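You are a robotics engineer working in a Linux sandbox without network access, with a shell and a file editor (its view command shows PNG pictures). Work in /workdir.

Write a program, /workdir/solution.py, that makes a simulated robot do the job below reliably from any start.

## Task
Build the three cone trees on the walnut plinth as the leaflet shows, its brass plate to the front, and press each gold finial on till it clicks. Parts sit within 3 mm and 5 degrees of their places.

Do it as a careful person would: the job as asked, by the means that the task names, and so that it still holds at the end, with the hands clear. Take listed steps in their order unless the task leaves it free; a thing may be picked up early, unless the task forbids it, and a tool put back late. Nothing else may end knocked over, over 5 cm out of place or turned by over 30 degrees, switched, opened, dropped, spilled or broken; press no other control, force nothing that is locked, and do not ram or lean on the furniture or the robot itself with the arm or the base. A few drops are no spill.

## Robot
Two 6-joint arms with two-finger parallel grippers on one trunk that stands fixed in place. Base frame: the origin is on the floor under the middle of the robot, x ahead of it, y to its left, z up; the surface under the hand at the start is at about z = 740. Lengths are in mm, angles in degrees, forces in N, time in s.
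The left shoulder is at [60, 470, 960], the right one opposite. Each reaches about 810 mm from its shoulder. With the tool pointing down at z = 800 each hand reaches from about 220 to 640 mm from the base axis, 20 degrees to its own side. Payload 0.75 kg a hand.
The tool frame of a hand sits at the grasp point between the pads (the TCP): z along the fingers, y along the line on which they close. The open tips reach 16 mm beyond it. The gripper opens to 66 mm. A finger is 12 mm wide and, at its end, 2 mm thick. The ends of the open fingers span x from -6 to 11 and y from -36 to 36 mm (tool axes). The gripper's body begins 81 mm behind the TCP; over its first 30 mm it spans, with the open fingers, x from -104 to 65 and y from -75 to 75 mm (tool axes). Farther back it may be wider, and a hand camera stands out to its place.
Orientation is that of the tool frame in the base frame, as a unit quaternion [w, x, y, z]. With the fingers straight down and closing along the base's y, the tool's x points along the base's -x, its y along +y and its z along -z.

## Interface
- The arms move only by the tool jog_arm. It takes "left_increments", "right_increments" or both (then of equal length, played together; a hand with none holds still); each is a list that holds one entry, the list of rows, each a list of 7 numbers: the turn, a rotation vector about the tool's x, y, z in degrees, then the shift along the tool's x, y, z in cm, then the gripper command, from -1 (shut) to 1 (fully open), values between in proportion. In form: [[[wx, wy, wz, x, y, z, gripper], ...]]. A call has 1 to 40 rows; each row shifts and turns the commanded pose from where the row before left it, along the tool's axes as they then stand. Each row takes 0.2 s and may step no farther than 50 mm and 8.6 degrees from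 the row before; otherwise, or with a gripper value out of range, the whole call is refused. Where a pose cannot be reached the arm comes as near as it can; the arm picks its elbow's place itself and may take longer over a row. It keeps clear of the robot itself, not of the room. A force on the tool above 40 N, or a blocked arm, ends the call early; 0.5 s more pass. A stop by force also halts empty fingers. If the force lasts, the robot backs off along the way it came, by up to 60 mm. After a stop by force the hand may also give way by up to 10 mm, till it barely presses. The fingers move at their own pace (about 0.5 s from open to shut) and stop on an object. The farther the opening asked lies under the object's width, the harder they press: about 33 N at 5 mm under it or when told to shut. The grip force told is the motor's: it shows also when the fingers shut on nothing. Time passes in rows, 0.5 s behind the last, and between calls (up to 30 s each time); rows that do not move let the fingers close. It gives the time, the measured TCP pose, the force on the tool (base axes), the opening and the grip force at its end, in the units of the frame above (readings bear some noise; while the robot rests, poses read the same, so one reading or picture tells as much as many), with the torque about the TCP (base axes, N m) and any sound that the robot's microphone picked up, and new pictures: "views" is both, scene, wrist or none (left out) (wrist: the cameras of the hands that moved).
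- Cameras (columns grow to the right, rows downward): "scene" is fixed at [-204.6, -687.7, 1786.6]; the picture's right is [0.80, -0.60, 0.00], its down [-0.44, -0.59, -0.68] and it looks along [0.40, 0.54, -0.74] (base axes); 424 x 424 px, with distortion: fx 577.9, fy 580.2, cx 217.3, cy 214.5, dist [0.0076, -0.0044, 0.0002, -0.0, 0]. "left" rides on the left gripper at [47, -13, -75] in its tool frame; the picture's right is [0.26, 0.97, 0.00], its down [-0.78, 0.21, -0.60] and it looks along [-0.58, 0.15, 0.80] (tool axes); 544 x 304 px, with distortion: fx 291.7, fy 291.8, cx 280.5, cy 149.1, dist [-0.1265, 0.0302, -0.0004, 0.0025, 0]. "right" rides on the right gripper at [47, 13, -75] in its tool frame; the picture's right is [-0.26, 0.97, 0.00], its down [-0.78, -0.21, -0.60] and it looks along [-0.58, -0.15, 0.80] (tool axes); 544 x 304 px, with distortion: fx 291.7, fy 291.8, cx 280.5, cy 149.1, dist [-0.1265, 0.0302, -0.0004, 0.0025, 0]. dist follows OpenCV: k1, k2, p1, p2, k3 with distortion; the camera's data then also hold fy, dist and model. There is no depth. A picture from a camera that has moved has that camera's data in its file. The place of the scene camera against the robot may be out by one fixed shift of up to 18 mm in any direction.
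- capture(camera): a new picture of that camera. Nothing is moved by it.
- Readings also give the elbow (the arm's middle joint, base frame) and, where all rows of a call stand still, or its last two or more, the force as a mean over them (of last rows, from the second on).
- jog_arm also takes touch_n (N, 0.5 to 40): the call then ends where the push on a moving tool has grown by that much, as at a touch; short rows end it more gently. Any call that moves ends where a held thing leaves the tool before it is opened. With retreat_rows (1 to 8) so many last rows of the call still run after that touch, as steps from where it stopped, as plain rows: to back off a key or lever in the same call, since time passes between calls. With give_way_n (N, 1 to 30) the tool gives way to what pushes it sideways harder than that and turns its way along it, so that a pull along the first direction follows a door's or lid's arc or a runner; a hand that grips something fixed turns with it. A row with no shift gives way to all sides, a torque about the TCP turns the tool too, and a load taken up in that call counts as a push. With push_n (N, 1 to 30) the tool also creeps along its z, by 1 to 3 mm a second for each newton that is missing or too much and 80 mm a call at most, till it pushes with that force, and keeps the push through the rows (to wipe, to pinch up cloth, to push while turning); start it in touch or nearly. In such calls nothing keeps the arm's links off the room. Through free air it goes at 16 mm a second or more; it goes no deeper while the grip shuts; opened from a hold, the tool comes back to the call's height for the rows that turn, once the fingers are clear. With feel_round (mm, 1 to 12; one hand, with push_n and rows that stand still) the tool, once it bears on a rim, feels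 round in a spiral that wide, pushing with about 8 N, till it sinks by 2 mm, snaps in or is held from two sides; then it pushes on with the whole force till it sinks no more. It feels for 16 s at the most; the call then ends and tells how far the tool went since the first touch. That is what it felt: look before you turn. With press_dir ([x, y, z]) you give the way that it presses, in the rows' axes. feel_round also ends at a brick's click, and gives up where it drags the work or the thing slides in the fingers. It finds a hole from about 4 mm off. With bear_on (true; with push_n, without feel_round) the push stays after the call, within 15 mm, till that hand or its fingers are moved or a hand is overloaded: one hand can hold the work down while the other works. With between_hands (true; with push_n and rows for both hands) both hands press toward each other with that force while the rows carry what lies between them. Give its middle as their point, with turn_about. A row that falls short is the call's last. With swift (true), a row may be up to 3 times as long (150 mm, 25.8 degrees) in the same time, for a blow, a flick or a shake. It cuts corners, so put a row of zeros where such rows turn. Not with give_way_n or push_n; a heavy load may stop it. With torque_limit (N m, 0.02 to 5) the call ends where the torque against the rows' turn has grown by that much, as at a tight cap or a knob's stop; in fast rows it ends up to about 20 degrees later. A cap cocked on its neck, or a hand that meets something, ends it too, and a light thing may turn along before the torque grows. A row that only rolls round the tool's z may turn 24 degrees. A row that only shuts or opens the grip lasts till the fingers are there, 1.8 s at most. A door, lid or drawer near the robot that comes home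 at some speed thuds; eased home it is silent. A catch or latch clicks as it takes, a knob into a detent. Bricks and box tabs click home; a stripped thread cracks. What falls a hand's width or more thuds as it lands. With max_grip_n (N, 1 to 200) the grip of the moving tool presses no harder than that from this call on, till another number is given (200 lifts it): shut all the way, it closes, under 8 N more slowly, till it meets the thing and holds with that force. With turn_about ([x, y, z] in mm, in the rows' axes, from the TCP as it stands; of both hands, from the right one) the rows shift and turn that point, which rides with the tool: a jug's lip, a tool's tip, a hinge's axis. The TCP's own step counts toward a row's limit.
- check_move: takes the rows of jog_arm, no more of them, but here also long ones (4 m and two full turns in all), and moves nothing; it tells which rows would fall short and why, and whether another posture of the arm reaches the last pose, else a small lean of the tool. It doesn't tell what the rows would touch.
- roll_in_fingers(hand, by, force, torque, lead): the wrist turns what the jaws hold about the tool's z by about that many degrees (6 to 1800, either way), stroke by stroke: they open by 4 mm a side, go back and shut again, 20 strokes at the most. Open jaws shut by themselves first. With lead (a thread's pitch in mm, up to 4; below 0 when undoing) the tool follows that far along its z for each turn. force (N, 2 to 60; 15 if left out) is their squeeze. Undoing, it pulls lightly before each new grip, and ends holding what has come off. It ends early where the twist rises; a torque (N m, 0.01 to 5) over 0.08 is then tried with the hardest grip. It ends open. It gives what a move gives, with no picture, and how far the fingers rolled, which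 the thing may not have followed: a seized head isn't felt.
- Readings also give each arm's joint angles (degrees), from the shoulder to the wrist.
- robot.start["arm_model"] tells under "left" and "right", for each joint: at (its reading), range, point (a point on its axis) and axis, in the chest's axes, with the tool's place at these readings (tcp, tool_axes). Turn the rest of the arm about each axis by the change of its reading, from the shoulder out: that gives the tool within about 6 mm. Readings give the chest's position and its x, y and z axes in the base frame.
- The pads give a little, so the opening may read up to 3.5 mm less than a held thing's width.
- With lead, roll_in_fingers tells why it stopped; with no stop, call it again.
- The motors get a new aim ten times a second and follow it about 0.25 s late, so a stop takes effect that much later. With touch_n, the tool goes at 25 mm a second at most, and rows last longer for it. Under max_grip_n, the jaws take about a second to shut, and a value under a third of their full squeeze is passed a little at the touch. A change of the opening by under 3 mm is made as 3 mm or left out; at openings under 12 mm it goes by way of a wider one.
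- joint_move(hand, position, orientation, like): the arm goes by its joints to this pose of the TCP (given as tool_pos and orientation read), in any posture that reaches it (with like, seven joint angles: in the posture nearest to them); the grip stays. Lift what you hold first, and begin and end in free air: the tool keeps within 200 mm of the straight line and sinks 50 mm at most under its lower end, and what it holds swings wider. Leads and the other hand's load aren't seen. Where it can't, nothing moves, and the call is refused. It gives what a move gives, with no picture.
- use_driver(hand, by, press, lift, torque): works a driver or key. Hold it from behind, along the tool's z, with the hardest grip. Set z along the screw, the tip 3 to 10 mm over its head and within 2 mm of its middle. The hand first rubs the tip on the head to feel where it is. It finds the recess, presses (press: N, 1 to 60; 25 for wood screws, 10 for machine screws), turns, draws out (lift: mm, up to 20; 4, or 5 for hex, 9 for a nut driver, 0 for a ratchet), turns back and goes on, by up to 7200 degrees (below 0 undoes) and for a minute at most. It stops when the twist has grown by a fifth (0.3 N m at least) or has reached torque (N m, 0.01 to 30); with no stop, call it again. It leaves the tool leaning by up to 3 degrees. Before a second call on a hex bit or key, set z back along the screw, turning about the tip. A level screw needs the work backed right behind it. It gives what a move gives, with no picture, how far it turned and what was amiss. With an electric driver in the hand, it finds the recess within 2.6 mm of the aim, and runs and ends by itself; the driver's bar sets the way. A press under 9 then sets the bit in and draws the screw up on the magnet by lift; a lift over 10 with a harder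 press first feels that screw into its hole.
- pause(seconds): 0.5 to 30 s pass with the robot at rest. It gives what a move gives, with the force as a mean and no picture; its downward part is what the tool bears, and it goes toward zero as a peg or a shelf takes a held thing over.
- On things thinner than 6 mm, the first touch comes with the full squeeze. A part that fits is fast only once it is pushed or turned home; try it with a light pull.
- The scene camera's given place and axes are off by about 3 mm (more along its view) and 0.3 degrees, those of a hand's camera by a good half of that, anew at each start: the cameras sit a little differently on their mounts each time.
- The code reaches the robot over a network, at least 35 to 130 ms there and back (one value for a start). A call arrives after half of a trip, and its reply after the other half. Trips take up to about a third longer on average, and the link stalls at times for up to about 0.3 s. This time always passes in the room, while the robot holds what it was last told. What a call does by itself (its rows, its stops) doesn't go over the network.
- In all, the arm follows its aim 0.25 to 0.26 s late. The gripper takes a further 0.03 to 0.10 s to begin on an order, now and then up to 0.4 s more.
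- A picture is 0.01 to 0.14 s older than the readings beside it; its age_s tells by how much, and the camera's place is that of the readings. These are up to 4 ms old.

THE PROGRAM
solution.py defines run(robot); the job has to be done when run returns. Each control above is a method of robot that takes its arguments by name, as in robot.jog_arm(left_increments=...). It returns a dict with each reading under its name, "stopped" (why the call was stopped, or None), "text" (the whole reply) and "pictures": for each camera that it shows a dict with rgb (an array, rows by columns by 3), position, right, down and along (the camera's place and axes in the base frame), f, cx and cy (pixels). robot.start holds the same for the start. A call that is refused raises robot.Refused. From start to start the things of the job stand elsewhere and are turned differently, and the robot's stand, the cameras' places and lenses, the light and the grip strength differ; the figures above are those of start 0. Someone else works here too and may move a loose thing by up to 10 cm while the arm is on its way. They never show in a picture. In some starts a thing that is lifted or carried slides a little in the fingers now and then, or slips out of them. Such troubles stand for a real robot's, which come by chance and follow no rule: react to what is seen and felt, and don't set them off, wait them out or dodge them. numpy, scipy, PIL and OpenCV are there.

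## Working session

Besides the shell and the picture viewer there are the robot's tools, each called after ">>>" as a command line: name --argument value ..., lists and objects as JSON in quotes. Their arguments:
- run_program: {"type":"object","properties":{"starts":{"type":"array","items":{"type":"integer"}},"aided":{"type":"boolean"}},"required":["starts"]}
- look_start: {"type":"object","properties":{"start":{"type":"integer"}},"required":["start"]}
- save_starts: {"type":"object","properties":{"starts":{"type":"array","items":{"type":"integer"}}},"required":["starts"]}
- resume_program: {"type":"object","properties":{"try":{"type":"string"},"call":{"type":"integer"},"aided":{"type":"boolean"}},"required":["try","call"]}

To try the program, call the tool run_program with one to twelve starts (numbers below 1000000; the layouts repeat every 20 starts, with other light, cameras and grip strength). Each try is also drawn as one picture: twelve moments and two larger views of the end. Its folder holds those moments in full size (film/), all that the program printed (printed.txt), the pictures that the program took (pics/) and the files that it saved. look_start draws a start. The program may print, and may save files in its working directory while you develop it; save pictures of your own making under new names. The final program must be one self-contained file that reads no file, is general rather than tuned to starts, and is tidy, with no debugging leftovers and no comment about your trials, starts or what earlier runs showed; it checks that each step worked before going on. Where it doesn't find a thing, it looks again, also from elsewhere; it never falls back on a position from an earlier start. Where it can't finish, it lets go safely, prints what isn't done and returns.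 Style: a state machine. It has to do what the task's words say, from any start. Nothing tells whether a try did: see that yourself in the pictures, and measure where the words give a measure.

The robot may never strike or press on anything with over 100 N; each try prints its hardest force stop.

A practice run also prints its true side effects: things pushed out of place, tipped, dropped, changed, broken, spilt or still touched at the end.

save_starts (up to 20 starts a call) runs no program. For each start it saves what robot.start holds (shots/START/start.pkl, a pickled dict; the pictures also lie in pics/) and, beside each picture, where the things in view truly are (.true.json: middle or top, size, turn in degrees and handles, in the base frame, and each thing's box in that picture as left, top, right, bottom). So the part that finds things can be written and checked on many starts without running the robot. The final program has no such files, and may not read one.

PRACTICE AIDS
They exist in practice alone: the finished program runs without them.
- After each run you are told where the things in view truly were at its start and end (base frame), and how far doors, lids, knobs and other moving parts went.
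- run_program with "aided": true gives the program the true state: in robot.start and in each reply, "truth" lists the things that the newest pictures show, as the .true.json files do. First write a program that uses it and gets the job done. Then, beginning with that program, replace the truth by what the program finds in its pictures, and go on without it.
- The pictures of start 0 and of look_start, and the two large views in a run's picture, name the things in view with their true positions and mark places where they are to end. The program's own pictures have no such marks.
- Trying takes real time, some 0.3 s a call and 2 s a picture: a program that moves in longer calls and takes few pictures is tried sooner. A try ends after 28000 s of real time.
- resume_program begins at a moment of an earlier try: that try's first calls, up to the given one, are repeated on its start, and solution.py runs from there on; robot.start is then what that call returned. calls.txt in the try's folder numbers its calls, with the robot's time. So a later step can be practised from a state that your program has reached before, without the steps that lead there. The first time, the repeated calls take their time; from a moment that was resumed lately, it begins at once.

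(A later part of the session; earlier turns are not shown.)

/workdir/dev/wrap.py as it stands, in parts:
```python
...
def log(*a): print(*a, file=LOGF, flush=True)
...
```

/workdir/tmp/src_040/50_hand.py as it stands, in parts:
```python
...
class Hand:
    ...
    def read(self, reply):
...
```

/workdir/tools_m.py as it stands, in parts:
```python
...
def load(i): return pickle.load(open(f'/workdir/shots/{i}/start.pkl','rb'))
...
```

```bash
cd /workdir && sed -n '/BEAR/,$p' runs/043_start106/log.txt | grep -v PULSE | awk '/push/{p=$0; next} {print p " | " $0}' | sed -e 's/ \+/ /g' | cut -c1-230; echo; sed -n '/== .* press/,$p' runs/043_start100/log.txt | cut -c1-200; grep -B30 "== .* press" runs/043_start100/log.txt | cut -c1-220 | tail -16
```

```text
 | BEAR [-0.3 1. 0. ] [412.8 -4.9 951.1]
 push 2 z 953.4 [-0.3 -1.6 2.2] [ -9.5 -11.8 2.3] 65.9 | T dis(406,-12,818 t0 y151) rod(406,-12,848 t1 y-87) con(405,-12,871 t0 y-20) col(405,-12,883 t0 y8) fin(404,-13,949 t1 y-89)
 push 6.0 z 953.4 [ 1.6 -2.5 2.1] [ -9.5 -13.4 2.6] 65.9 | T dis(406,-12,818 t0 y151) rod(406,-11,848 t0 y-87) con(405,-11,871 t0 y-20) col(405,-11,883 t0 y8) fin(406,-11,949 t2 y-90)
 push 6.0 z 953.1 [ 0.4 -0.9 1.6] [-3.2 -4. 7.4] 65.9 | T dis(406,-12,818 t0 y152) rod(406,-11,847 t0 y-87) con(406,-11,871 t0 y-20) col(406,-11,883 t0 y8) fin(406,-11,948 t2 y-89)
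 push 6.0 z 953.3 [ 1.5 -2.1 1.9] [ -7.5 -10.6 4.2] 65.9 | T dis(406,-12,818 t0 y152) rod(407,-11,848 t0 y-87) con(406,-11,871 t0 y-20) col(406,-11,883 t0 y8) fin(406,-11,949 t2 y-90)
 push 6.0 z 953.0 [ 1.6 -0.7 2.1] [2. 2.3 9.8] 65.9 | T dis(406,-12,818 t0 y152) rod(406,-12,847 t1 y-87) con(406,-11,871 t0 y-20) col(406,-11,883 t0 y8) fin(405,-13,948 t2 y-90)
 push 6.0 z 953.0 [0.7 0.4 2.4] [-1.5 -1. 8.7] 65.9 | T dis(406,-12,818 t1 y151) rod(405,-13,847 t1 y-87) con(405,-12,871 t1 y-20) col(405,-12,883 t1 y8) fin(404,-14,948 t2 y-89)
 push 6.0 z 953.1 [-0.2 -0.4 2. ] [1. 2.5 8.1] 65.9 | T dis(406,-12,818 t1 y151) rod(406,-13,847 t1 y-87) con(406,-12,871 t1 y-20) col(406,-12,883 t1 y7) fin(405,-14,948 t2 y-89)
 push 6.0 z 953.3 [-0.7 -0.7 1.9] [ -8.8 -12.3 3.7] 65.9 | T dis(406,-12,818 t0 y151) rod(406,-13,848 t1 y-87) con(406,-12,871 t0 y-20) col(406,-12,883 t0 y7) fin(406,-14,949 t2 y-89)
 push 6.0 z 952.9 [2.1 0.1 2.2] [4.3 6.9 9.9] 65.9 | T dis(406,-12,818 t0 y151) rod(406,-12,847 t1 y-87) con(406,-12,871 t0 y-20) col(406,-12,883 t0 y7) fin(406,-14,948 t2 y-89)
 push 7.0 z 953.0 [ 1.3 -0.9 1.4] [-5.4 -5.9 5.9] 65.9 | T dis(406,-12,818 t0 y151) rod(407,-11,847 t0 y-87) con(406,-11,871 t0 y-20) col(406,-11,883 t0 y7) fin(407,-11,948 t2 y-89)
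 push 7.0 z 952.6 [ 2.9 -2.2 1.5] [-1.1 -1.3 8.9] 65.9 | T dis(406,-12,818 t0 y151) rod(407,-12,847 t0 y-87) con(406,-11,871 t0 y-20) col(406,-11,883 t0 y7) fin(407,-12,948 t2 y-90)
 push 7.0 z 953.3 [ 2.6 -1.7 2.4] [ -9.1 -12.1 2.9] 65.9 | T dis(407,-12,818 t0 y151) rod(406,-12,848 t1 y-87) con(406,-11,871 t0 y-20) col(406,-11,883 t0 y7) fin(406,-13,949 t2 y-90)
 push 7.0 z 953.0 [ 1.6 -0.7 1.9] [2.5 3.6 9.1] 65.9 | T dis(407,-12,818 t0 y151) rod(406,-12,847 t1 y-87) con(406,-12,871 t0 y-20) col(406,-12,883 t0 y7) fin(406,-13,948 t2 y-90)
 push 7.0 z 953.4 [ 2.2 -1.3 2.3] [ -7.9 -11.4 4.6] 65.9 | T dis(406,-11,818 t0 y151) rod(406,-11,848 t1 y-87) con(406,-11,871 t0 y-20) col(406,-11,883 t0 y7) fin(406,-10,949 t2 y-90)
 push 7.0 z 952.9 [ 2. -1.3 2.2] [-5.6 -7.4 6.1] 65.9 | T dis(406,-12,818 t0 y151) rod(406,-11,847 t1 y-87) con(406,-11,871 t0 y-20) col(406,-11,883 t0 y7) fin(405,-11,948 t3 y-89)
 push 7.0 z 953.4 [-0.1 -1.6 1.7] [ -8.1 -13.6 2.4] 65.9 | T dis(406,-12,818 t0 y151) rod(406,-11,848 t0 y-87) con(406,-11,871 t0 y-20) col(406,-11,883 t0 y7) fin(406,-11,949 t3 y-89)
 push 7.0 z 952.9 [ 1.9 -1.1 1.7] [-0.9 -1.8 7.6] 65.9 | T dis(407,-13,818 t1 y151) rod(407,-14,847 t1 y-87) con(407,-13,871 t1 y-20) col(407,-13,883 t1 y7) fin(408,-16,948 t3 y-89)
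 push 8.0 z 953.2 [ 1.8 -3.2 2.4] [-3.3 -4.7 5.7] 65.9 | T dis(407,-13,818 t1 y151) rod(407,-14,848 t2 y-87) con(406,-14,871 t1 y-20) col(406,-14,883 t1 y7) fin(406,-17,948 t3 y-90)
 push 8.0 z 953.4 [ 1.9 -2.3 2.1] [ -9.2 -11.7 2.9] 65.9 | T dis(407,-12,818 t0 y151) rod(407,-11,848 t0 y-87) con(406,-11,871 t0 y-20) col(406,-11,883 t0 y7) fin(406,-12,949 t3 y-90)
 push 8.0 z 952.7 [ 1.8 -3.5 1.1] [-1.6 -2.1 7.7] 65.9 | T dis(407,-12,818 t0 y151) rod(407,-11,847 t0 y-87) con(406,-11,871 t0 y-20) col(406,-11,883 t0 y7) fin(407,-11,948 t3 y-90)
 push 8.0 z 952.2 [ 1.8 -2.3 1. ] [ -6.7 -10.8 4.3] 65.9 | T dis(407,-11,818 t0 y151) rod(407,-11,848 t0 y-86) con(406,-11,871 t0 y-20) col(406,-11,883 t0 y7) fin(406,-11,948 t7 y-89)
 push 8.0 z 952.4 [ 0.9 -1.1 1.7] [-3.3 -4.4 7.4] 65.9 | T dis(406,-11,818 t0 y151) rod(406,-11,847 t0 y-85) con(405,-11,871 t0 y-21) col(405,-11,883 t0 y6) fin(404,-12,948 t7 y-89)
 push 8.0 z 951.9 [-0.4 -1.2 0.4] [-5.6 -6.7 3.6] 65.9 | T dis(406,-11,818 t0 y151) rod(407,-11,848 t0 y-85) con(405,-11,871 t0 y-21) col(405,-11,883 t0 y6) fin(406,-11,948 t7 y-89)
 push 8.0 z 951.9 [-0.4 -1.2 0.4] [-5.6 -6.7 3.6] 65.9 | !! 351 stopped in row 5 (right hand): the force on the tool passed its limit at 151 N (the readings are from after the stop); the commanded pose is now the measured one ['he
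 push 8.0 z 951.9 [-0.4 -1.2 0.4] [-5.6 -6.7 3.6] 65.9 | TROUBLE 351 the right arm stopped early: stopped in row 5 (right hand): the force on the tool passed its limit at 151 N (the readings are from after the stop); the commanded
 push 8.0 z 951.9 [-0.4 -1.2 0.4] [-5.6 -6.7 3.6] 65.9 | T dis(408,-11,818 t0 y154) rod(408,-11,848 t0 y-70) con(408,-12,871 t0 y-61) col(408,-12,883 t0 y-3)

   == right press finial [ 354.3 -113.6  894. ] tilt 0 -> 0 None lean 5 q [ 47.9  22.6  86.9   6.3  67.9 -62.5]
[297 t400 c23] press
      go right 1 [ 47.5  21.4  86.1   6.1  70.1 -62.3] miss [-0.3  0.6  0.1]
   fit press d [-1.6  0.3  0.1] foot [ 352.6 -113.4  894.1] tilt 0.5 sup 0.69 T[436.0, -368.0, 757.0] 90
BEAR [-1.  -0.3  0. ] [ 353.7 -112.6  911.1]
      push 2 z 913.6 [-1.  -0.5  2.5] [-1.2 -2.1  7.1] 66.0
   T spo(355,-116,791 t0 y-145) dis(355,-116,818 t0 y5) rod(354,-116,827 t0 y-124) col(355,-115,843 t0 y72) con(355,-115,851 t0 y94)
PULSE 0 6 False [ 0.9 -1.8]
      !! 307 stopped in row 5 (right hand): the force on the tool passed its limit at 127 N (the readings are from after the stop); the commanded pose is now the measured one ['heard: snap']
   TROUBLE 307 the right arm stopped early: stopped in row 5 (right hand): the force on the tool passed its limit at 127 N (the readings are from after the stop); the commanded pose is now the measure
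   T spo(347,-104,791 t2 y-124) dis(347,-102,818 t2 y-5) rod(347,-101,828 t3 y-81) col(347,-100,843 t1 y143) con(347,-100,851 t2 y92)
[283 t385 c23] carry
   held 284 [ 3.   0.3 10.6] lean 10.2 side -0.0 open 21.1 mid [ 356.3 -378.4  805.2] T[355.0, -380.0, 805.0] 0
[284 t385 c23] mate
      go right 2 [50.5 16.2 91.5 -0.5 61.9  8.5] miss [-1.  -0.3  1.4]
   held 286 [ 3.2  0.3 10.6] lean 9.9 side 0.0 open 21.1 mid [ 353.1 -112.9  937.8] T[354.0, -116.0, 937.0] 1
   fit measured d [ 0.  0. -0.] foot [ 353.7 -112.5  810.6] tilt 0.4 sup 0.57 T[354.0, -116.0, 937.0] 1
   fit tenon_in d [ 0.8 -0.5  0.1] foot [ 354.2 -112.5  892.9] tilt 0.1 sup 0.53 T[354.0, -116.0, 937.0] 1
      sink 292 True 791:(-0.7 -0.9 -1.0) 912:(-0.5 -0.4 -1.1) 909:(0.8 0.1 -0.8) 907:(-0.2 -0.0 0.9) 905:(0.3 -0.2 -0.8) 902:(-0.1 0.7 -1.2) 900:(0.2 -1.1 -0.8)
      sink 293 True 897:(0.6 0.2 0.1)
[293 t396 c23] release
[296 t400 c23] inspect
   fit see_placed d [ 0.7 -1.  -0.3] foot [ 354.3 -113.6  894. ] tilt 0.4 sup 0.65 T[355.0, -117.0, 909.0] 1
   book 0 finial True 1
   book 0 finial True 1
[297 t400 c23] choose
   == right press finial [ 354.3 -113.6  894. ] tilt 0 -> 0 None lean 5 q [ 47.9  22.6  86.9   6.3  67.9 -62.5]
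```

```bash
cd /workdir && for s in 208 214 210 204; do echo "## $s"; grep -n -i "thud\|snap\|limit" runs/040_start$s/calls.txt | cut -c1-200 | head -8; head -4 runs/040_start$s/printed.txt | cut -c1-200; done; sed -n 750,760p runs/040_start214/calls.txt | cut -c1-200; for d in runs/039_* runs/038_* runs/037_*; do echo "$d: $(grep -c 'press$' $d/log.txt) $(grep -c snap $d/log.txt) $(grep -i 'limit' $d/printed.txt | cut -c1-150)"; done
```

```text
## 208
trouble: the spool is no longer where it was
trouble: the right arm stopped early: stopped in row 4 (right hand): the force on the tool passed its limit at 161 N (the readings are from after the stop); the commanded pose is now the measured one
trouble: the tree was not seen
trouble: the tree was not seen
## 214
trouble: the right arm stopped early: stopped in row 5 (right hand): the force on the tool passed its limit at 184 N (the readings are from after the stop); the commanded pose is now the measured one
## 210
trouble: the small disc is no longer where it was
trouble: the tree was not seen
trouble: the tree was not seen
trouble: the tree was not seen
## 204
trouble: the spool is no longer where it was
trouble: the right arm stopped early: stopped in row 5 (right hand): the force on the tool passed its limit at 40 N (the readings are from after the stop); the commanded pose is now the measured one
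750 1019.2 s jog_arm
751 1021.2 s jog_arm
752 1021.3 s capture
753 1023.2 s jog_arm
754 1024.0 s jog_arm
755 1024.8 s jog_arm
756 1025.6 s jog_arm
757 1026.7 s jog_arm
758 1028.3 s jog_arm
759 1029.5 s jog_arm
760 1030.7 s jog_arm
runs/039_start101: 3 3 
runs/039_start103: 3 3 
runs/039_start105: 3 3 
runs/039_start112: 3 3 
runs/039_start115: 3 3 
runs/039_start117: 3 3 
runs/039_start118: 3 3 
runs/039_start119: 3 3 
runs/038_start100: 0 0 
runs/038_start102: 0 0 
runs/038_start104: 0 0 
runs/038_start76: 0 0 
runs/037_start100: 3 3 trouble: the left arm stopped early: stopped in row 4 (left hand): the force on the tool passed its limit at 40 N (the readings are from after the sto
runs/037_start109: 3 3 
runs/037_start111: 3 3 
runs/037_start114: 3 3 
```

```bash
cd /workdir && for d in runs/03[1-6]_* runs/04[12]_* runs/044_* runs/045_*; do echo "== $d: $(cat $d/printed.txt | head -12 | cut -c1-260 | tr '\n' '|' | cut -c1-600)"; done
```

```text
== runs/031_start100: built [6, 6, 6] calls 1072 cpu 117 MB 339|
== runs/031_start106: trouble: the left arm stopped early: stopped in row 1 (left hand): the force on the tool passed its limit at 172 N (the readings are from after the stop); the commanded pose is now the measured one|trouble: the finial is not on its tree|trouble: the finial is not on its tree|trouble: the finial is not on its tree|not done: the right tree lacks finial|not done: the left tree lacks finial|built [5, 6, 5] calls 1140 cpu 128 MB 330|
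== runs/031_start107: built [6, 6, 6] calls 1039 cpu 100 MB 336|
== runs/031_start108: trouble: the tree was not seen|built [6, 6, 6] calls 1079 cpu 110 MB 346|
== runs/031_start109: trouble: the large disc is no longer where it was|trouble: the right arm stopped early: stopped in row 6 (right hand): the held thing left the tool; the commanded pose is now the measured one|trouble: the finial is no longer where it was|built [6, 6, 6] calls 1098 cpu 137 MB 337|
== runs/031_start111: trouble: the spool is no longer where it was|built [6, 6, 6] calls 1008 cpu 112 MB 336|
== runs/031_start113: built [6, 6, 6] calls 1091 cpu 114 MB 323|
== runs/031_start114: trouble: the spool is no longer where it was|built [6, 6, 6] calls 1062 cpu 116 MB 338|
== runs/032_start106: built None calls 844 cpu 2 MB 100|
== runs/033_start106: built [5, 5, 6] calls 943 cpu 2 MB 250|
== runs/034_start100: trouble: the right arm stopped early: stopped in row 31 (right hand): the force on the tool passed its limit at 40 N (the readings are from after the stop); the commanded pose is now the measured one|not done: the right tree lacks small disc, brocade cone, collar, finial|not done: the middle tree lacks large disc, paisley cone, collar, finial|not done: the left tree lacks medium disc, striped cone, collar, finial|not done: the middle tree's finial stands off its place|built [2, 2, 2] calls 394 cpu 76 MB 294|
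== runs/034_start106: not done: the right tree lacks small disc, brocade cone, collar, finial|not done: the middle tree lacks large disc, paisley cone, collar, finial|not done: the left tree lacks medium disc, striped cone, collar, finial|not done: the right tree's finial stands off its place|not done: the left tree's finial stands off its place|built [2, 2, 2] calls 366 cpu 42 MB 291|
== runs/035_start106: built [5, 5, 6] calls 854 cpu 2 MB 250|
== runs/036_start100: trouble: the right arm stopped early: stopped in row 1 (right hand): the force on the tool passed its limit at 40 N (the readings are from after the stop); the commanded pose is now the measured one|; return f.getvalue()|                                                                                                ~~~~~~~~~^^^|AttributeError: Can't get local object 'bear_down.<locals>.<lambda>'||built [2, 2, 2] calls 378 cpu 66 MB 302|
== runs/036_start114: not done: the right tree lacks small disc, brocade cone, collar, finial|not done: the middle tree lacks large disc, paisley cone, collar, finial|not done: the left tree lacks medium disc, striped cone, collar, finial|not done: the middle tree's finial stands off its place|built [2, 2, 2] calls 305 cpu 42 MB 305|
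== runs/041_start214: |heard: snap||built None calls 6 cpu 1 MB 101|
== runs/042_start214: heard: snap|built None calls 31 cpu 1 MB 101|
== runs/044_start100: p L10 4.0 True; p L55 6.0 True; w L35 4.0 False; built [2, 2, 2] calls 257 cpu 21 MB 249|
== runs/044_start101: p L10 10.0 True; p L54 4.0 False; w L54 6.0 False; trouble: the finial is not on its tree|w L55 2.0 False; trouble: no finial can be reached|trouble: a finial was not found|trouble: no finial can be reached|built [2, 1, 2] calls 495 cpu 66 MB 250|
== runs/044_start103: trouble: the long rod did not go all the way down|p L25 12.0 True; p L44 12.0 True; w L11 2.0 True; built [2, 2, 2] calls 324 cpu 19 MB 251|
== runs/044_start104: p L25 4.0 True; p L10 12.0 False; w L10 18.0 True; w L54 4.0 False; built [2, 2, 2] calls 279 cpu 20 MB 249|
== runs/044_start106: p L18 14.0 False; w L18 4.0 False; p L10 14.0 False; trouble: the right arm stopped early: stopped in row 2 (right hand): the force on the tool passed its limit at 40 N (the readings are from after the stop); the commanded pose is now the measured one|w L55 4.0 False; built [2, 2, 2] calls 331 cpu 21 MB 248|
== runs/044_start111: p L10 16.0 True; p L35 12.0 True; w L70 2.0 False; built [2, 2, 2] calls 264 cpu 21 MB 267|
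== runs/044_start114: p L18 14.0 False; trouble: the right arm stopped early: stopped in row 2 (right hand): the held thing left the tool; the commanded pose is now the measured one|p L11 12.0 True; w L35 4.0 False; built [2, 2, 2] calls 345 cpu 34 MB 259|
== runs/044_start44: p L25 4.0 True; p L10 14.0 False; trouble: the right arm stopped early: stopped in row 2 (right hand): the force on the tool passed its limit at 40 N (the readings are from after the stop); the commanded pose is now the measured one|w L54 4.0 False; built [2, 2, 2] calls 290 cpu 21 MB 248|
== runs/045_start103: 1  9@9 snap | 2  16@11 snap | 0  16@11 snap | built [2, 2, 2] calls 591 cpu 20 MB 290|
== runs/045_start104: 1  0@7 snap | 0  21@14 snap | trouble: the fingers missed the finial|trouble: the finial has slid in the fingers|trouble: the finial is no longer where it was|2  20@14 snap | built [2, 2, 2] calls 678 cpu 47 MB 350|
== runs/045_start105: 1  20@14 snap | 2  2@7 snap | 0  23@17 snap | built [2, 2, 2] calls 569 cpu 21 MB 300|
== runs/045_start106: trouble: the short rod has slid in the fingers|1  8@9 snap | 0  21@14 snap | 2  9@9 snap | built [2, 2, 2] calls 573 cpu 22 MB 296|
== runs/045_start111: 0  8@9 snap | 1  15@11 snap | 2  8@9 snap | built [2, 2, 2] calls 478 cpu 22 MB 291|
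== runs/045_start114: 1  2@7 snap | 0  21@14 snap | 2  0@7 snap | built [2, 2, 2] calls 435 cpu 22 MB 293|
== runs/045_start118: 2  0@7 snap | 1  20@14 snap | 0  0@7 snap | built [2, 2, 2] calls 423 cpu 20 MB 292|
== runs/045_start208: 0  | 2  20@14 snap | 1  0@7 snap | built [2, 2, 2] calls 449 cpu 24 MB 292|
== runs/045_start210: 1  0@7 snap | 0  0@7 snap | 2  1@7 snap | built [2, 2, 2] calls 353 cpu 19 MB 291|
== runs/045_start214: 1  0@7 snap | 0  10@9 snap | 2  4@7 snap | built [2, 2, 2] calls 394 cpu 22 MB 293|
== runs/045_start44: 1  0@7 snap | 0  0@7 snap | 2  2@7 snap | built [2, 2, 2] calls 339 cpu 20 MB 292|
```

```bash
cd /workdir && for s in 103 104 106 44 100; do echo "#### $s"; grep -h "RAMP\|STEP\|SEE\|!!" runs/044_start$s/log.txt | sed -e 's/ \+/ /g' -e 's/wall.*//' | cut -c1-150; done | head -170
```

```text
#### 103
RAMP plain lean 25 q [49.7 36.3 59.6 -0.6 60. -1.8] at [-3. 2.4 1.5] 21.2
 STEP 2.0 [-1.3 0.3 0.4] [-2.7 -3.5 4.6] 21.2 33.5 
 STEP 4.0 [-0.9 0.1 0.2] [ 3.8 4.8 10. ] 21.2 32.7 
 STEP 6.0 [-0.9 -1.1 -0.2] [-2.8 -3.1 10.7] 21.2 33.1 
 STEP 8.0 [-1.1 -1.5 -0.3] [-4.5 -5.7 12.6] 21.2 32.8 
 STEP 10.0 [-0.6 -2.1 -0.3] [ 3. 2.5 17. ] 21.2 32.9 
 !! 246 None ['heard: snap']
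 STEP 12.0 [-1.1 -2.6 -1.3] [ 1.6 2.2 16.5] 21.2 33.0 heard: snap 
 SEE [('rod', [452.0, -6.0, 848.0], 1), ('finial', [452.0, -8.0, 947.0], 1)]
RAMP plain lean 44 q [55.4 45.1 55.5 -2.1 36.6 -1.1] at [-0.6 0.6 1.2] 22.0
 STEP 2.0 [0.2 0.6 0.8] [3.9 7.5 8.4] 22.0 33.2 
 STEP 4.0 [-0.1 0.4 0.5] [-3. -3.6 9.8] 22.0 32.6 
 STEP 6.0 [-0.7 -1.5 0.4] [-2.8 -2.2 12.2] 22.0 32.9 
 STEP 8.0 [-0.2 -2. 0.3] [ 7. 9.1 16.2] 22.0 32.8 
 STEP 10.0 [-0.7 -2.8 0. ] [ 1.9 4.9 16.3] 22.0 32.6 
 !! 280 None ['heard: snap']
 STEP 12.0 [-1.1 -4.5 -1.4] [ 6.9 10. 19.8] 22.0 32.7 heard: snap 
 SEE [('rod', [451.0, 98.0, 838.0], 2)]
 SEE [('rod', [451.0, -110.0, 828.0], 0)]
RAMP wedge lean 11 q [42.1 30.3 71.7 0.2 68.2 -3.7] at [0.6 0.7 6.7] 16.7
 !! 317 None ['heard: snap']
 STEP 2.0 [-1.7 -3.1 0.3] [-8.4 -5.9 -1.2] 16.4 0.2 heard: snap 
 SEE [('rod', [455.0, -108.0, 828.0], 3)]
#### 104
RAMP plain lean 25 q [56.5 38.2 56.4 -1.3 59.9 -3.4] at [0. 1.1 1. ] 21.8
 STEP 2.0 [ 0.5 -0.2 0.8] [0.7 2. 5.9] 21.8 23.3 
 !! 179 None ['heard: snap']
 STEP 4.0 [ 0.4 0.2 -0.1] [ 5.3 9.5 12.5] 21.8 22.7 heard: snap 
 SEE [('rod', [406.0, 40.0, 848.0], 0), ('finial', [406.0, 39.0, 948.0], 0)]
RAMP plain lean 10 q [ 49.6 32.4 71.4 0.7 66.7 -22.9] at [0.1 1.2 0.6] 21.8
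 STEP 2.0 [-0.4 0.7 0.3] [-6.3 -6.1 5.9] 21.8 23.3 
 STEP 4.0 [-0.2 1. 0.3] [1. 3.1 9.8] 21.8 23.0 
 STEP 6.0 [ 0. 0.7 -0.1] [ 6.2 7.6 15.5] 22.0 22.9 
 STEP 8.0 [-0.7 -1.8 -3.3] [ 3.2 3.5 12.7] 21.4 23.5 
 STEP 10.0 [-0.5 -1.7 -3.8] [ 3.3 5.7 17.6] 21.2 23.0 
 STEP 12.0 [-1.4 -3. -6.4] [ 2.5 4.7 16.5] 21.4 23.0 
 SEE [('rod', [404.0, -67.0, 827.0], 1)]
 SEE [('rod', [405.0, -65.0, 828.0], 0)]
RAMP wedge lean 10 q [ 49.5 31.4 70.6 0.6 68.9 -22.9] at [-0.3 -0.6 1.2] 18.4
 STEP 2.0 [ 1.4 -0.2 0.9] [1.6 1.9 7.9] 18.2 8.1 
 STEP 4.0 [ 1.3 -0.3 0.8] [2.6 3.4 8.8] 18.2 7.8 
 STEP 6.0 [ 1.7 -0.8 0.7] [ 1.2 1.6 10.3] 18.2 8.3 
 STEP 8.0 [ 0.7 -2.1 -0.4] [-2.6 -3.6 11.6] 18.6 9.3 
 STEP 10.0 [ 1.6 -3. -0.5] [ 3.8 5.3 16.7] 18.8 9.7 
 STEP 12.0 [ 1.6 -3.3 -1.4] [ 4.1 5.1 17.5] 19.2 11.0 
 STEP 14.0 [ 1.2 -4.2 -2.5] [-0.7 -0.9 15.6] 19.8 12.1 
 STEP 16.0 [ 0.9 -4.9 -3.7] [ 4.7 5.4 21.5] 20.2 13.3 
 !! 232 None ['heard: snap']
 STEP 18.0 [ 1.3 -5.8 -4.9] [ 5.8 6.3 23.9] 20.4 13.2 heard: snap 
 SEE [('rod', [405.0, -67.0, 827.0], 2)]
 SEE [('rod', [406.0, 145.0, 838.0], 0)]
RAMP wedge lean 54 q [ 69.8 46.6 56. -50.2 37.6 61.9] at [0.3 0.7 3.9] 16.4
 STEP 2.0 [-1.2 -0.7 -2.1] [-0.1 3.6 2.7] 16.4 0.1 
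 STEP 4.0 [ -3.4 -3.2 -15.8] [-1.3 -4.3 1.8] 16.4 0.0 
 SEE [('rod', [405.0, 145.0, 838.0], 0)]
#### 106
RAMP plain lean 18 q [52.9 34.4 61.5 -1.4 67.9 2.4] at [-0.5 0.3 1.7] 21.3
 STEP 2.0 [-0.1 -0. 1.5] [-0.2 -0.3 5.2] 21.3 29.4 
 STEP 4.0 [-0.2 -0.3 1. ] [-2.1 -3. 7.3] 21.3 29.0 
 STEP 6.0 [-0.4 -0.5 0.9] [ 4.5 5.5 12.6] 21.3 29.2 
 STEP 8.0 [-0.4 -1.7 0.8] [-2.3 -2.9 12.3] 21.3 28.8 
 STEP 10.0 [-0.5 -1.7 0.8] [ 4.4 6.4 17.1] 21.3 28.9 
 STEP 12.0 [-1.6 -3.6 -2.5] [ 3. 4.3 16.9] 21.3 28.4 
 STEP 14.0 [ -2.9 -6. -17.5] [ 0.7 1.7 10. ] 17.8 29.0 
 SEE [('rod', [402.0, -14.0, 848.0], 2), ('finial', [402.0, -18.0, 949.0], 2)]
 SEE [('rod', [402.0, -11.0, 848.0], 0), ('finial', [402.0, -11.0, 949.0], 0)]
RAMP wedge lean 18 q [52.9 33.6 60.3 -1.5 69.9 2.6] at [0.1 0.1 4.5] 15.7
 STEP 2.0 [-0.5 -0.7 -0.3] [-2.3 -2.5 1.6] 15.7 0.1 
 STEP 4.0 [-0.7 -1.1 -8. ] [-1.4 -0.2 3.5] 15.7 0.0 
 SEE [('rod', [407.0, -6.0, 848.0], 4), ('finial', [413.0, 0.0, 949.0], 10)]
RAMP plain lean 10 q [45.4 25. 83.9 -0.1 63.4 -5.3] at [-3.5 -0. 1. ] 21.3
 STEP 2.0 [-3.1 -0.5 0.7] [-6.8 -4.4 5.6] 21.3 29.1 
 STEP 4.0 [-2.3 -1.3 0.6] [-5.1 -3.6 7.2] 21.3 28.9 
 STEP 6.0 [-2.1 -1.6 0.6] [-3.3 -3.5 9.6] 21.3 29.3 
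 STEP 8.0 [-2.1 -1.7 0.5] [-1.4 -1.1 13.9] 21.3 28.9 
 STEP 10.0 [-1.7 -2.2 0.6] [-1.6 -2.2 15.2] 21.3 28.6 
 STEP 12.0 [-1.6 -2.5 0.1] [-0.5 -0.3 14.9] 21.3 28.9 
 STEP 14.0 [-3.3 -5. -6.4] [-1.6 -1.9 12.9] 21.6 29.0 
 SEE [('rod', [402.0, -118.0, 827.0], 2)]
 SEE [('rod', [403.0, -116.0, 828.0], 0)]
RAMP wedge lean 10 q [45.3 24.3 82.7 -0.2 65.1 -5.4] at [-1.4 -0. 0.3] 19.2
 STEP 2.0 [-1.2 -0.1 0.2] [-2.2 -2.2 7.3] 19.2 13.3 
 STEP 4.0 [-0.8 -0.4 0.1] [-1.1 -1.6 8.6] 19.2 14.0 
 STEP 6.0 [-1. -0.6 0. ] [-2. -2.3 10.6] 19.2 14.5 
 STEP 8.0 [-1.7 -0.6 -0.1] [-0.9 0.9 12.8] 19.2 14.0 
 STEP 10.0 [-1.4 -1. -0.2] [ 4. 4.2 18.7] 19.2 13.7 
 STEP 12.0 [-0.4 -2.2 -0.7] [ 0.1 1.7 17. ] 19.2 13.8 
 STEP 14.0 [-1. -4.2 -1.3] [-2.9 -1.8 16.9] 19.4 15.0 
 !! 277 stopped in row 2 (right hand): the force on the tool passed its limit at 40 N (the readings are from after the stop); the commanded pose is no
 SEE [('rod', [401.0, 94.0, 838.0], 0)]
RAMP wedge lean 55 q [ 52. 35.8 76.3 51. 28.7 -61.5] at [-0.4 0.3 1.4] 16.2
 STEP 2.0 [-0. -2.5 -3.5] [1.5 1.9 2.4] 16.2 0.1 
 STEP 4.0 [ 0.8 -3.6 -9.7] [-1.9 -2.6 8.7] 16.2 0.0 
 SEE [('rod', [403.0, 96.0, 838.0], 2)]
#### 44
RAMP plain lean 25 q [56.6 38.8 55.7 -1.7 60.5 -3. ] at [0.9 0.5 2. ] 21.6
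 STEP 2.0 [0.6 0.5 1.5] [ 6.9 9.6 11. ] 21.6 32.8 
 !! 184 None ['heard: snap']
 STEP 4.0 [ 0.5 -0. 0.5] [ 4.3 7.6 10.3] 21.6 33.1 heard: snap 
 SEE [('rod', [405.0, 39.0, 848.0], 0), ('finial', [405.0, 39.0, 947.0], 0)]
RAMP plain lean 10 q [ 50. 32.1 71.9 -0.4 66.2 -16.2] at [-0.7 0. 1.2] 21.8
 STEP 2.0 [0. 0.6 1.1] [-0.1 -0.4 6.3] 21.8 32.6 
 STEP 4.0 [0.3 0.3 1.1] [1.3 1.6 8.1] 21.8 32.9 
 STEP 6.0 [ 0.3 -0.8 0.7] [ 2. 3.7 10.4] 21.8 33.6 
 STEP 8.0 [-0. -1.2 0.5] [-0.5 -0.9 13.1] 21.8 33.0 
 STEP 10.0 [ 0.2 -1.9 0.5] [-1.2 -1.2 14.9] 21.6 33.5 
 STEP 12.0 [-0.3 -3.1 -2. ] [ 5.2 4.9 17.6] 21.3 32.3 
 STEP 14.0 [-0.6 -4.3 -4.6] [-2.2 -1.4 15.7] 21.1 32.9 
 SEE [('rod', [404.0, -67.0, 828.0], 2)]
 SEE [('rod', [404.0, -65.0, 828.0], 0)]
RAMP wedge lean 10 q [ 49.9 30.9 71.4 -0.5 67.5 -16.3] at [-0.1 -0.2 2.6] 18.2
 STEP 2.0 [ 0.3 -0.6 2.6] [-2.2 -2.2 4. ] 18.2 15.0 
 STEP 4.0 [-0. -0.8 2.5] [-0.5 -0.5 5.8] 18.2 15.0 
 STEP 6.0 [-0.1 -2.1 2.1] [-4.6 -3.8 9.1] 18.2 14.8 
 STEP 8.0 [ 0.4 -1.5 2. ] [ 1.4 2.6 13.9] 18.2 14.7 
 STEP 10.0 [-0.3 -2.3 1.8] [-0.2 1. 14.9] 18.2 15.3 
 STEP 12.0 [-0.2 -2.6 1.9] [ 3.1 3. 17.4] 18.2 14.9 
 STEP 14.0 [ 0.5 -4.5 1.2] [ 4. 5.4 18. ] 18.2 14.8 
 !! 244 stopped in row 2 (right hand): the force on the tool passed its limit at 40 N (the readings are from after the stop); the commanded pose is no
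 SEE [('rod', [404.0, 145.0, 838.0], 0)]
RAMP wedge lean 54 q [ 69.7 47. 55.7 -49.3 37.9 61.3] at [-0.6 -0.8 0.3] 16.1
 STEP 2.0 [-0.9 -1.2 -4.7] [-1.1 0. 3.7] 16.1 0.0 
 STEP 4.0 [ -1.9 -2.5 -16.4] [0.5 1.6 2.6] 16.1 0.1 
 SEE [('rod', [406.0, 146.0, 838.0], 2)]
#### 100
RAMP plain lean 10 q [50.4 18.5 93.3 -0.5 58.1 8.5] at [1.3 1.3 1.5] 21.1
 STEP 2.0 [ 1.2 1.2 -0.8] [3. 2.9 8.3] 21.1 33.3 
 !! 178 None ['heard: snap']
 STEP 4.0 [ 0.4 1. -1.7] [ 6.1 4.9 14.8] 21.1 32.9 heard: snap 
 SEE [('rod', [355.0, -115.0, 828.0], 0), ('finial', [355.0, -115.0, 907.0], 0)]
RAMP plain lean 55 q [ 76.2 45.1 60. -57.2 60.3 88. ] at [0.7 1.6 2. ] 21.1
 STEP 2.0 [0.1 1.7 1.5] [-0.6 -4.4 9.3] 21.1 32.7 
 STEP 4.0 [-2.6 1.5 1.2] [ 2.8 8.4 13.1] 21.1 32.6 
 !! 214 None ['heard: snap']
 STEP 6.0 [-5.9 1.8 -0.3] [ 2.3 5.7 16.3] 21.1 33.2 heard: snap 
 SEE [('rod', [352.0, 96.0, 838.0], 3), ('finial', [349.0, 97.0, 927.0], 0)]
 SEE [('rod', [355.0, -9.0, 848.0], 0), ('finial', [355.0, -9.0, 949.0], 0)]
RAMP wedge lean 35 q [57.6 15.9 93.7 -2.4 35.4 5.7] at [ 0. -1.6 2.2] 16.6
 STEP 2.0 [-1.9 -0.1 -2.2] [-1.6 0.2 1.3] 13.7 0.0 
 STEP 4.0 [ -2.6 -3. -10.3] [0.5 0.1 3.5] 16.6 0.0 
 SEE [('rod', [358.0, -7.0, 848.0], 2), ('finial', [360.0, -4.0, 949.0], 2)]
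```

```bash
cd /workdir && python3 - <<'EOF'
import pickle,glob
fs=sorted(glob.glob('runs/043_start106/tape*.pkl'))
R=[]
for f in fs:
    with open(f,'rb') as h:
        while True:
            try: R.append(pickle.load(h))
            except EOFError: break
for i in range(296,312):
    n,k,r=R[i]; print(i,n,k.get('camera'), 'truth' in r, len(r.get('truth') or []), [ (t['name'],t['centre'],t['tilt']) for t in (r.get('truth') or []) if 'fin' in t['name']][:1])
print(R[351][2]['text']); print(R[352][2]['truth'][:3])
EOF
cat dev/expQ.py | head -40; cat dev/bare.py
```

```text
296 jog_arm None True 16 [('gold finial', [405.0, -13.0, 949.0], 0)]
297 capture right True 16 [('gold finial', [405.0, -13.0, 949.0], 0)]
298 jog_arm None True 16 [('gold finial', [405.0, -13.0, 949.0], 0)]
299 jog_arm None True 16 [('gold finial', [405.0, -13.0, 949.0], 0)]
300 capture right True 16 [('gold finial', [405.0, -13.0, 949.0], 0)]
301 jog_arm None True 16 [('gold finial', [405.0, -13.0, 949.0], 0)]
302 jog_arm None True 16 [('gold finial', [405.0, -13.0, 949.0], 0)]
303 jog_arm None True 16 [('gold finial', [405.0, -13.0, 949.0], 0)]
304 jog_arm None True 16 [('gold finial', [405.0, -13.0, 949.0], 0)]
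305 jog_arm None True 16 [('gold finial', [404.0, -13.0, 949.0], 1)]
306 capture scene True 16 [('gold finial', [404.0, -13.0, 949.0], 1)]
307 jog_arm None True 16 [('gold finial', [405.0, -11.0, 949.0], 2)]
308 capture scene True 16 [('gold finial', [406.0, -11.0, 949.0], 2)]
309 jog_arm None True 16 [('gold finial', [406.0, -11.0, 948.0], 2)]
310 capture scene True 16 [('gold finial', [406.0, -11.0, 948.0], 2)]
311 jog_arm None True 16 [('gold finial', [406.0, -11.0, 949.0], 2)]
t: 471.1
left_tool_pos: [274.3, 467.6, 1067.9]
left_orientation: [-0.007, -0.001, 0.999, -0.049]
left_force: [-1.6, -0.3, -2.5]
left_torque: [-0.05, -0.18, 0.02]
left_opening: 65.6
left_grasp_force: 0.0
left_joint angles: [-4.4, -26.8, 0.0, 114.5, 5.5, 93.5, -4.1]
left_elbow: [-21.9, 463.9, 1254.9]
right_tool_pos: [427.4, -10.9, 883.9]
right_orientation: [0.13, -0.125, 0.984, 0.006]
right_force: [-1.5, -2.0, -4.6]
right_torque: [0.24, -0.08, 0.05]
right_opening: 65.9
right_grasp_force: 0.0
right_joint angles: [54.9, 45.3, 0.0, 54.6, -11.2, 69.9, 43.2]
right_elbow: [207.0, -261.1, 1129.0]
right joints allow a turn about the tool's z of: [130.0, -210.0]
chest position: [-0.1, -0.0, 959.8]
chest axes: [[1.0, 0.0, 0.0], [0.0, 1.0, 0.0], [0.0, 0.0, 1.0]]
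heard: thud
stops so far: 1, the hardest at 151 N
stopped in row 5 (right hand): the force on the tool passed its limit at 151 N (the readings are from after the stop); the commanded pose is now the measured one
[{'name': 'medium rod', 'centre': [540.0, -80.0, 832.0], 'size': [10.0, 10.0, 172.0], 'yaw': -90.0, 'tilt': 0, 'foot_top_z': [746.0, 917.0]}, {'name': 'medium disc', 'centre': [290.0, 235.0, 756.0], 'size': [69.0, 69.0, 20.0], 'yaw': -90.0, 'tilt': 0, 'foot_top_z': [746.0, 766.0]}, {'name': 'striped tree cone', 'centre': [405.0, -265.0, 796.0], 'size': [65.0, 65.0, 100.0], 'yaw': -90.0, 'tilt': 0, 'foot_top_z': [746.0, 846.0]}]
STEPS = [LEAFLET[0], LEAFLET[5]]
def _wanted(s):
    step = s.step(); return {t: STEPS[step][t] for t, p in enumerate(s.trees) if len(p) == step < 2}
def _way(s, tree):
    hole, parts = s.holes[tree], s.trees[tree]
    return Pose(hole + STEPS[min(len(parts), 1)][tree].seat * UP), parts[0].top() if parts else hole
Scene.wanted, Scene.way_onto = _wanted, _way
_choose = Job.choose
def choose(j):
    for tree, parts in enumerate(j.scene.trees):
        if len(parts) == 2 and not j.presses[tree]:
            j.presses[tree] += 1; j.move = j.plan_press(tree); return j.press
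    return _choose(j) if j.scene.wanted() else j.finish
Job.choose = choose
def observer(j, hand, spot):
    o = j.other(hand); eye = o.view.from_tool()
    az, lean, reach, u, v = j.rng.uniform((-180, 20, 130, 0.3, 0.1), (180, 100, 260, 0.7, 0.4), (6000, 5)).T
    rots = attitude(az, lean); spots = eye.eye + reach[:, None] * eye.rays(np.column_stack([u, v]) * eye.size)
    places = spot - (rots @ spots[..., None])[..., 0]; b = unit(places + rots @ eye.eye - spot)
    keep = np.flatnonzero((np.abs(b @ hand.pose()[0][:, 0]) > 0.8) & (b[:, 2] < 0.3))
    q, gap = j.space(o).along(rots[keep, None], places[keep, None])
    cost = np.where(gap > 20, reach[keep] / 100 + 3 * np.abs(b[keep, 2]), np.inf)
    if cost.min() < np.inf: j.go(o, q[cost.argmin(), 0]); return o
def aim(hand, rot, pos, contact, force):
    q = hand.joints(rot, pos)
    rots, places = hand.kin.pose(q + 0.01 * np.vstack([np.zeros(6), np.eye(6)]))
    heights = (places + rots @ contact)[:, 2] / 1000
    return q + np.sign(hand.joints(rot, pos - UP) - q) * hand.friction(q) + force * (heights[0] - heights[1:]) / np.radians(0.01) / STIFFNESS
def bear_down(hand, rot, pos, contact):
    j = DEV['job']
    try: o = observer(j, hand, pos + rot @ contact - 10 * UP)
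    except Trouble: o = None
    def see(tag):
        if o:
            o.look(); log('   SEE', tag, DEV['rec'].n, [(t['name'].split()[-1], t['centre'], t['tilt'], t['yaw']) for t in DEV['rec'].truth if np.linalg.norm((t['centre'] - pos - rot @ contact)[:2]) < 25])
    def wiggle(force):
        p = pos * [1, 1, 0] + hand.pose()[1] * UP
        hand.send([aim(hand, rot, p, contact, f) for f in (force - 2, force - 2, force - 2, force - 2, force, force, force, force) * 5])
    see(0)
    for force in np.arange(2, 30, 2):
STEPS = [LEAFLET[0], LEAFLET[5]]
def _wanted(s):
    step = s.step(); return {t: STEPS[step][t] for t, p in enumerate(s.trees) if len(p) == step < 2}
def _way(s, tree):
    hole, parts = s.holes[tree], s.trees[tree]
    return Pose(hole + STEPS[min(len(parts), 1)][tree].seat * UP), parts[0].top() if parts else hole
Scene.wanted, Scene.way_onto = _wanted, _way
_choose = Job.choose
def choose(j): return _choose(j) if j.scene.wanted() else j.finish
Job.choose = choose
Job.report = lambda j: None
```

```bash
cd /workdir && cat > dev/tape.py <<'EOF'
import pickle,glob,numpy as np
def tape(d):
    R=[]
    for f in sorted(glob.glob(d+'/tape*.pkl')):
        with open(f,'rb') as h:
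            while True:
                try:
                    x=pickle.load(h)
                    if isinstance(x,tuple): x[2].pop('pictures',None)
                    R.append(x)
                except Exception: break
    return R
def near(r, hand):
    P=np.array(r[hand+'_tool_pos']); T=[t for t in r.get('truth') or [] if 'fin' in t['name'] and t['centre'][2]>890]
    if not T: return []
    c=min(T,key=lambda t:np.linalg.norm((t['centre']-P)[:2]))['centre']
    return sorted((t for t in r['truth'] if np.hypot(*(np.array(t['centre'])-c)[:2])<40),key=lambda t:t['centre'][2])
def fmt(T): return ' '.join('%s(%.0f,%.0f,%.0f t%d y%.0f)' % (t['name'].split()[-1][:3], *t['centre'], t['tilt'], t['yaw']) for t in T)
EOF
python3 - <<'EOF'
import sys; sys.path.insert(0,'/workdir/dev')
from tape import *
for d,a,b in (('031_start100',811,820),('031_start106',833,841)):
    R=tape('/workdir/runs/'+d); print(d,len(R))
    for i in range(a,b):
        if i<len(R) and R[i][0]=='jog_arm': print(i, fmt(near(R[i][2],'left')), [l for l in R[i][2]['text'].split('\n') if 'heard' in l])
EOF
grep -n "press$" -A16 runs/031_start106/log.txt | grep -v "go \|fit" | cut -c1-170 | tail -42
```

```text
031_start100 1073
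811 spo(354,94,791 t0 y141) dis(354,95,818 t0 y22) rod(354,95,838 t0 y-63) con(353,93,861 t0 y-66) col(353,93,863 t0 y-144) fin(354,94,929 t0 y84) []
812 spo(354,94,791 t0 y141) dis(354,94,818 t0 y22) rod(353,94,838 t1 y-64) con(353,93,861 t0 y-66) col(353,93,863 t0 y-144) fin(351,93,929 t1 y84) []
813 spo(354,94,791 t1 y141) dis(353,94,818 t1 y22) rod(352,93,838 t2 y-64) con(351,92,861 t1 y-66) col(351,92,863 t1 y-144) fin(349,90,928 t2 y84) []
814 spo(353,94,791 t1 y141) dis(352,93,818 t1 y22) rod(352,93,837 t2 y-62) con(351,92,861 t1 y-66) col(351,92,863 t1 y-144) fin(349,90,928 t2 y88) []
815 spo(353,94,791 t1 y141) dis(353,93,818 t1 y22) rod(352,92,837 t3 y-60) con(351,91,861 t1 y-66) col(351,91,863 t1 y-144) fin(349,89,928 t3 y96) []
816 spo(353,94,791 t1 y141) dis(353,93,818 t1 y22) rod(352,92,837 t3 y-59) con(351,91,861 t1 y-65) col(351,91,863 t1 y-144) fin(349,89,928 t3 y96) ['heard: thud']
817 spo(353,94,791 t1 y141) dis(353,93,818 t1 y21) rod(352,92,837 t3 y-59) con(351,91,861 t1 y-66) col(351,91,863 t1 y-144) fin(349,87,928 t4 y97) []
818 spo(353,94,791 t1 y141) dis(353,93,818 t1 y21) rod(352,92,837 t3 y-57) con(351,91,861 t1 y-66) col(351,91,863 t1 y-145) fin(349,89,927 t3 y97) ['heard: snap']
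819 spo(353,94,791 t1 y141) dis(353,93,818 t1 y21) rod(352,92,837 t3 y-57) con(351,91,861 t1 y-66) col(351,91,863 t1 y-145) fin(348,89,927 t3 y97) []
031_start106 1141
833  []
834  []
835  []
836  []
837  ['heard: thud, thud']
838  ['heard: thud']
839  []
840  []
455:[826 t1064 c72] press
459-      push 2.0 z 938.1 [-0.7 -0.3 -4.5] [ 1.2 -1.2  4.6] 65.9
460-      push 4.0 z 935.4 [-0.7 -0.4 -2.7] [ 4.  -2.5 10.3] 65.9
461-      push 6.0 z 935.3 [-1.3 -0.4 -0. ] [ 2.  -1.6 11. ] 65.9
462-      !! 837 None ['heard: thud, thud']
463-      push 8.0 z 935.5 [-1.5 -0.2  0.1] [ 1.6 -0.8 14.8] 65.9
464-      !! 838 stopped in row 1 (left hand): the force on the tool passed its limit at 172 N (the readings are from after the stop); the commanded pose is now the measu
465-   TROUBLE 838 the left arm stopped early: stopped in row 1 (left hand): the force on the tool passed its limit at 172 N (the readings are from after the stop); the c
466-[838 t1083 c72] recover
467-[841 t1087 c72] survey
--
524:[917 t1210 c85] press
527-      push 2.0 z 957.8 [ 0.  -0.2 -5.2] [-3.3 -5.3  0.6] 65.9
528-      push 4.0 z 955.7 [-0.2 -0.2 -1.9] [0.4 0.4 6. ] 65.9
529-      push 6.0 z 955.4 [ 0.  -0.2 -0.1] [-2.7 -1.6  9.4] 65.9
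530-      push 8.0 z 954.8 [ 0.5  0.4 -0.5] [ 7.5 10.6 17. ] 65.9
531-      push 10.0 z 954.8 [ 0.7  0.4 -0.1] [ 2.5  3.  15.6] 65.9
532-      push 12.0 z 954.8 [ 0.6  0.1 -0.1] [ 4.   5.2 17.8] 65.9
533-      push 14.0 z 955.1 [ 1.1 -0.4  0.2] [ 4.4  6.6 18.5] 65.9
534-      !! 931 None ['heard: snap']
535-      push 16.0 z 953.9 [ 0.6 -1.5 -1.3] [ 8.6 10.5 24.2] 65.9
536-[934 t1228 c85] inspect
538-   book 1 finial True 1
539-   book 1 finial True 1
540-[935 t1228 c85] choose
--
568:[963 t1261 c88] press
571-      push 2.0 z 923.6 [ 1.   0.3 -0.4] [-0.2  0.1  9.2] 65.9
572-      push 4.0 z 923.6 [1.2 0.3 0. ] [ 4.2  4.1 11.5] 65.9
573-      push 6.0 z 923.6 [ 1.   0.2 -0. ] [ 2.4  2.3 12.1] 65.9
574-      push 8.0 z 923.7 [ 1.4 -0.6  0.2] [ 3.9  3.7 13.2] 65.9
575-      !! 974 None ['heard: snap']
576-      push 10.0 z 921.6 [ 0.5 -1.7 -2. ] [7.5 8.7 4.8] 65.9
577-[977 t1278 c88] inspect
582-   TROUBLE 982 the finial is not on its tree
583-[982 t1282 c88] recover
584-[985 t1287 c88] survey
```

```bash
cd /workdir && python3 - <<'EOF'
import sys,re; sys.path.insert(0,'/workdir/dev')
from tape import *
for d in sorted(glob.glob('/workdir/runs/031_*')+glob.glob('/workdir/runs/037_*')+glob.glob('/workdir/runs/039_*')+glob.glob('/workdir/runs/045_*')):
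    R=tape(d); L=open(d+'/log.txt').read()
    for m in re.finditer(r'\[(\d+) t\d+ c\d+\] press\n(.*?)\n\[(\d+) ',L,re.S):
        a,b=int(m.group(1)),int(m.group(3))
        if b>=len(R): print(d,'no tape'); break
        out=[]
        for i in range(a+1,b+1):
            n,k,r=R[i]
            if n!='jog_arm': continue
            hand='left' if 'left_increments' in k else 'right'
            T=near(r,hand); f=[t['tilt'] for t in T if 'fin' in t['name']]; ro=[t['tilt'] for t in T if 'rod' in t['name']]
            s='%s/%s'%(f[0] if f else '-',ro[0] if ro else '-')+('*' if 'snap' in r['text'] else '')+('T' if 'thud' in r['text'] else '')
            if not out or s!=out[-1]: out.append(s)
        print(d[-12:],' '.join(out)[:260])
EOF
```

```text
031_start100 0/0 1/1 2/2 3/3* 3/3 2/2
031_start100 2/2 0/0 1/1 2/2 3/3 3/3T 4/3 3/3* 3/3 2/2
031_start100 2/2 2/2* 2/2
031_start106 -/- -/-T
031_start106 0/0 1/1 1/2 1/2* 2/2 1/1
031_start106 0/0 0/1* 1/1
031_start107 -/- -/-* -/-
031_start107 0/0 1/1 3/2 2/2 2/2* 2/2 0/0
031_start107 0/0 0/0* 0/0
031_start108 -/- -/-* -/-
031_start108 0/0 1/1 2/1 1/2 1/2* 2/2 0/0
031_start108 0/0 0/0* 0/0
031_start109 -/- -/-* -/-
031_start109 0/0 2/1 3/2 4/3 3/3* 3/3 0/0
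031_start109 0/0 0/0* 0/0
031_start111 -/- -/-* -/-
031_start111 0/0 1/1 2/2 2/2* 2/2 0/0
031_start111 0/0 0/0* 0/0
031_start113 0/0 1/1 1/2 2/2* 2/2 1/1
031_start113 1/1 0/0 0/0* 0/0
031_start113 0/0 0/0* 0/0
031_start114 0/0 1/1 3/2 3/3* 2/2 0/0
031_start114 0/0 0/0* 0/0
031_start114 2/2 0/0 0/0* 0/0
037_start100 0/0 -/- 2/1 0/0*
037_start100 0/0 3/3 6/4 5/4* 4/4 0/0 2/2
037_start100 2/2 2/2* 2/2 0/0 2/2
037_start109 0/0 1/0 1/1* 1/1 0/0
037_start109 0/0 0/0* 0/0
037_start109 0/0 0/0* 0/0
037_start111 -/- -/-* -/-
037_start111 -/- -/-* -/-
037_start111 0/0 0/0* 0/0
037_start114 0/0 1/1 3/3 2/2* 2/2
037_start114 2/2 2/2* 2/2
037_start114 2/2 2/2* 2/2
039_start101 -/- -/-* -/-
039_start101 0/0 1/1 1/1* 1/1 0/0
039_start101 0/0 0/0* 0/0
039_start103 0/0 1/1 1/1* 1/1
039_start103 1/1 1/1* 1/1
039_start103 0/0 0/0* 0/0
039_start105 1/1 0/0 0/0* 0/0
039_start105 0/0 1/1* 1/1 0/0
039_start105 0/0 0/0* 0/0
039_start112 1/1 -/- -/-* -/-
039_start112 -/- -/-* -/-
039_start112 0/0 1/0 0/0* 0/0
039_start115 0/0 1/1 2/2* 2/2 1/1
039_start115 1/1 1/1* 1/1
039_start115 1/1 1/1* 1/1
039_start117 0/0 0/0* 0/0
039_start117 0/0 0/0* 0/0
039_start117 0/0 0/0* 0/0
039_start118 0/- 0/0 2/2* 2/2 0/0
039_start118 1/- 1/-* 1/-
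039_start118 1/1 1/0 1/1* 1/1 0/0
039_start119 0/0 1/0 1/1 0/0* 0/0
039_start119 0/0 1/1 2/2 2/2* 2/2
039_start119 0/0 2/2 2/2* 2/2
045_start103 0/0 1/1 0/0 1/1 0/0 0/0* 0/0 1/1 0/0
045_start103 0/0 0/0* 0/0
045_start103 0/0 0/0* 0/0
045_start104 0/0 1/1 1/1* 1/1 2/2 3/2 2/2
045_start104 2/2 2/2* 2/2
045_start104 0/0 0/0* 0/0
045_start105 0/0 0/1 0/0 0/1 0/0 1/0 0/0 1/0 0/0 1/1 2/2 1/1 2/2 1/1 2/2 2/1 2/2 3/2 3/3 2/2 3/3 2/2 2/1 2/2 1/1 0/0 1/1 0/0 0/1 0/0 1/1* 0/0 1/1 2/2 1/1 2/2
045_start105 2/2 2/2* 2/2
045_start105 0/0 0/0* 0/0
045_start106 0/0 3/0 0/0 1/0 0/0 3/0 0/0 2/1 0/0 0/1 2/1 0/0 1/1 0/0 1/1 1/1* 1/1 0/0 1/0 1/1 0/0 1/0 1/1 0/0
045_start106 0/0 0/0* 0/0
045_start106 0/0 0/0* 0/0
045_start111 -/- -/-* -/-
045_start111 -/- -/-* -/-
045_start111 0/0 1/1 2/2 0/0 0/1 0/0 2/1 1/1 0/0 1/1 0/0 1/1 2/2* 1/1 0/0 1/1 0/0 1/1 0/0
045_start114 0/0 2/1 2/2 1/1 3/3 3/2 1/1 2/2* 2/2
045_start114 2/2 0/0 1/1 0/0 1/1 0/1 0/0 0/1 0/0 0/1 0/0 0/1 0/0 1/0 1/1 0/0 0/1 0/0 1/1 0/0 0/1 0/0 0/1 0/0 1/1 0/0 1/0 1/1 0/0 0/1 0/0 1/1 0/0 0/1 0/0 0/1 0/0 0/1 0/0 1/1 1/1* 0/0 1/1 2/2 1/1
045_start114 0/0 0/0* 0/0
045_start118 0/0 1/1 2/2* 1/1 0/0 2/2 1/1 2/2 3/3 2/2
045_start118 2/2 2/2* 2/2
045_start118 2/2 2/2* 2/2
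045_start208 0/0 1/1* 2/2 1/1 2/2 1/1 2/2 1/1
045_start208 -/- 0/0 0/0* 0/0
045_start208 0/0 0/0* 0/0
045_start210 0/0 1/1* 1/1 0/0 1/1 0/0
045_start210 0/0 0/0* 0/0
045_start210 0/0 0/0* 0/0
045_start214 0/0 1/1 2/2* 2/2
045_start214 0/0 1/1 0/0 1/1 0/0 1/1 0/0 1/1 1/2 1/1 0/0 1/0 0/0 1/0 0/0 1/0 0/0* 0/0 1/1 2/2 1/1 2/2 1/1 2/2 1/1
045_start214 1/1 0/0 0/0* 0/0
/045_start44 0/0 1/1 2/2* 1/1 2/2
/045_start44 2/2 2/2* 2/2
/045_start44 2/2 2/2* 2/2
```

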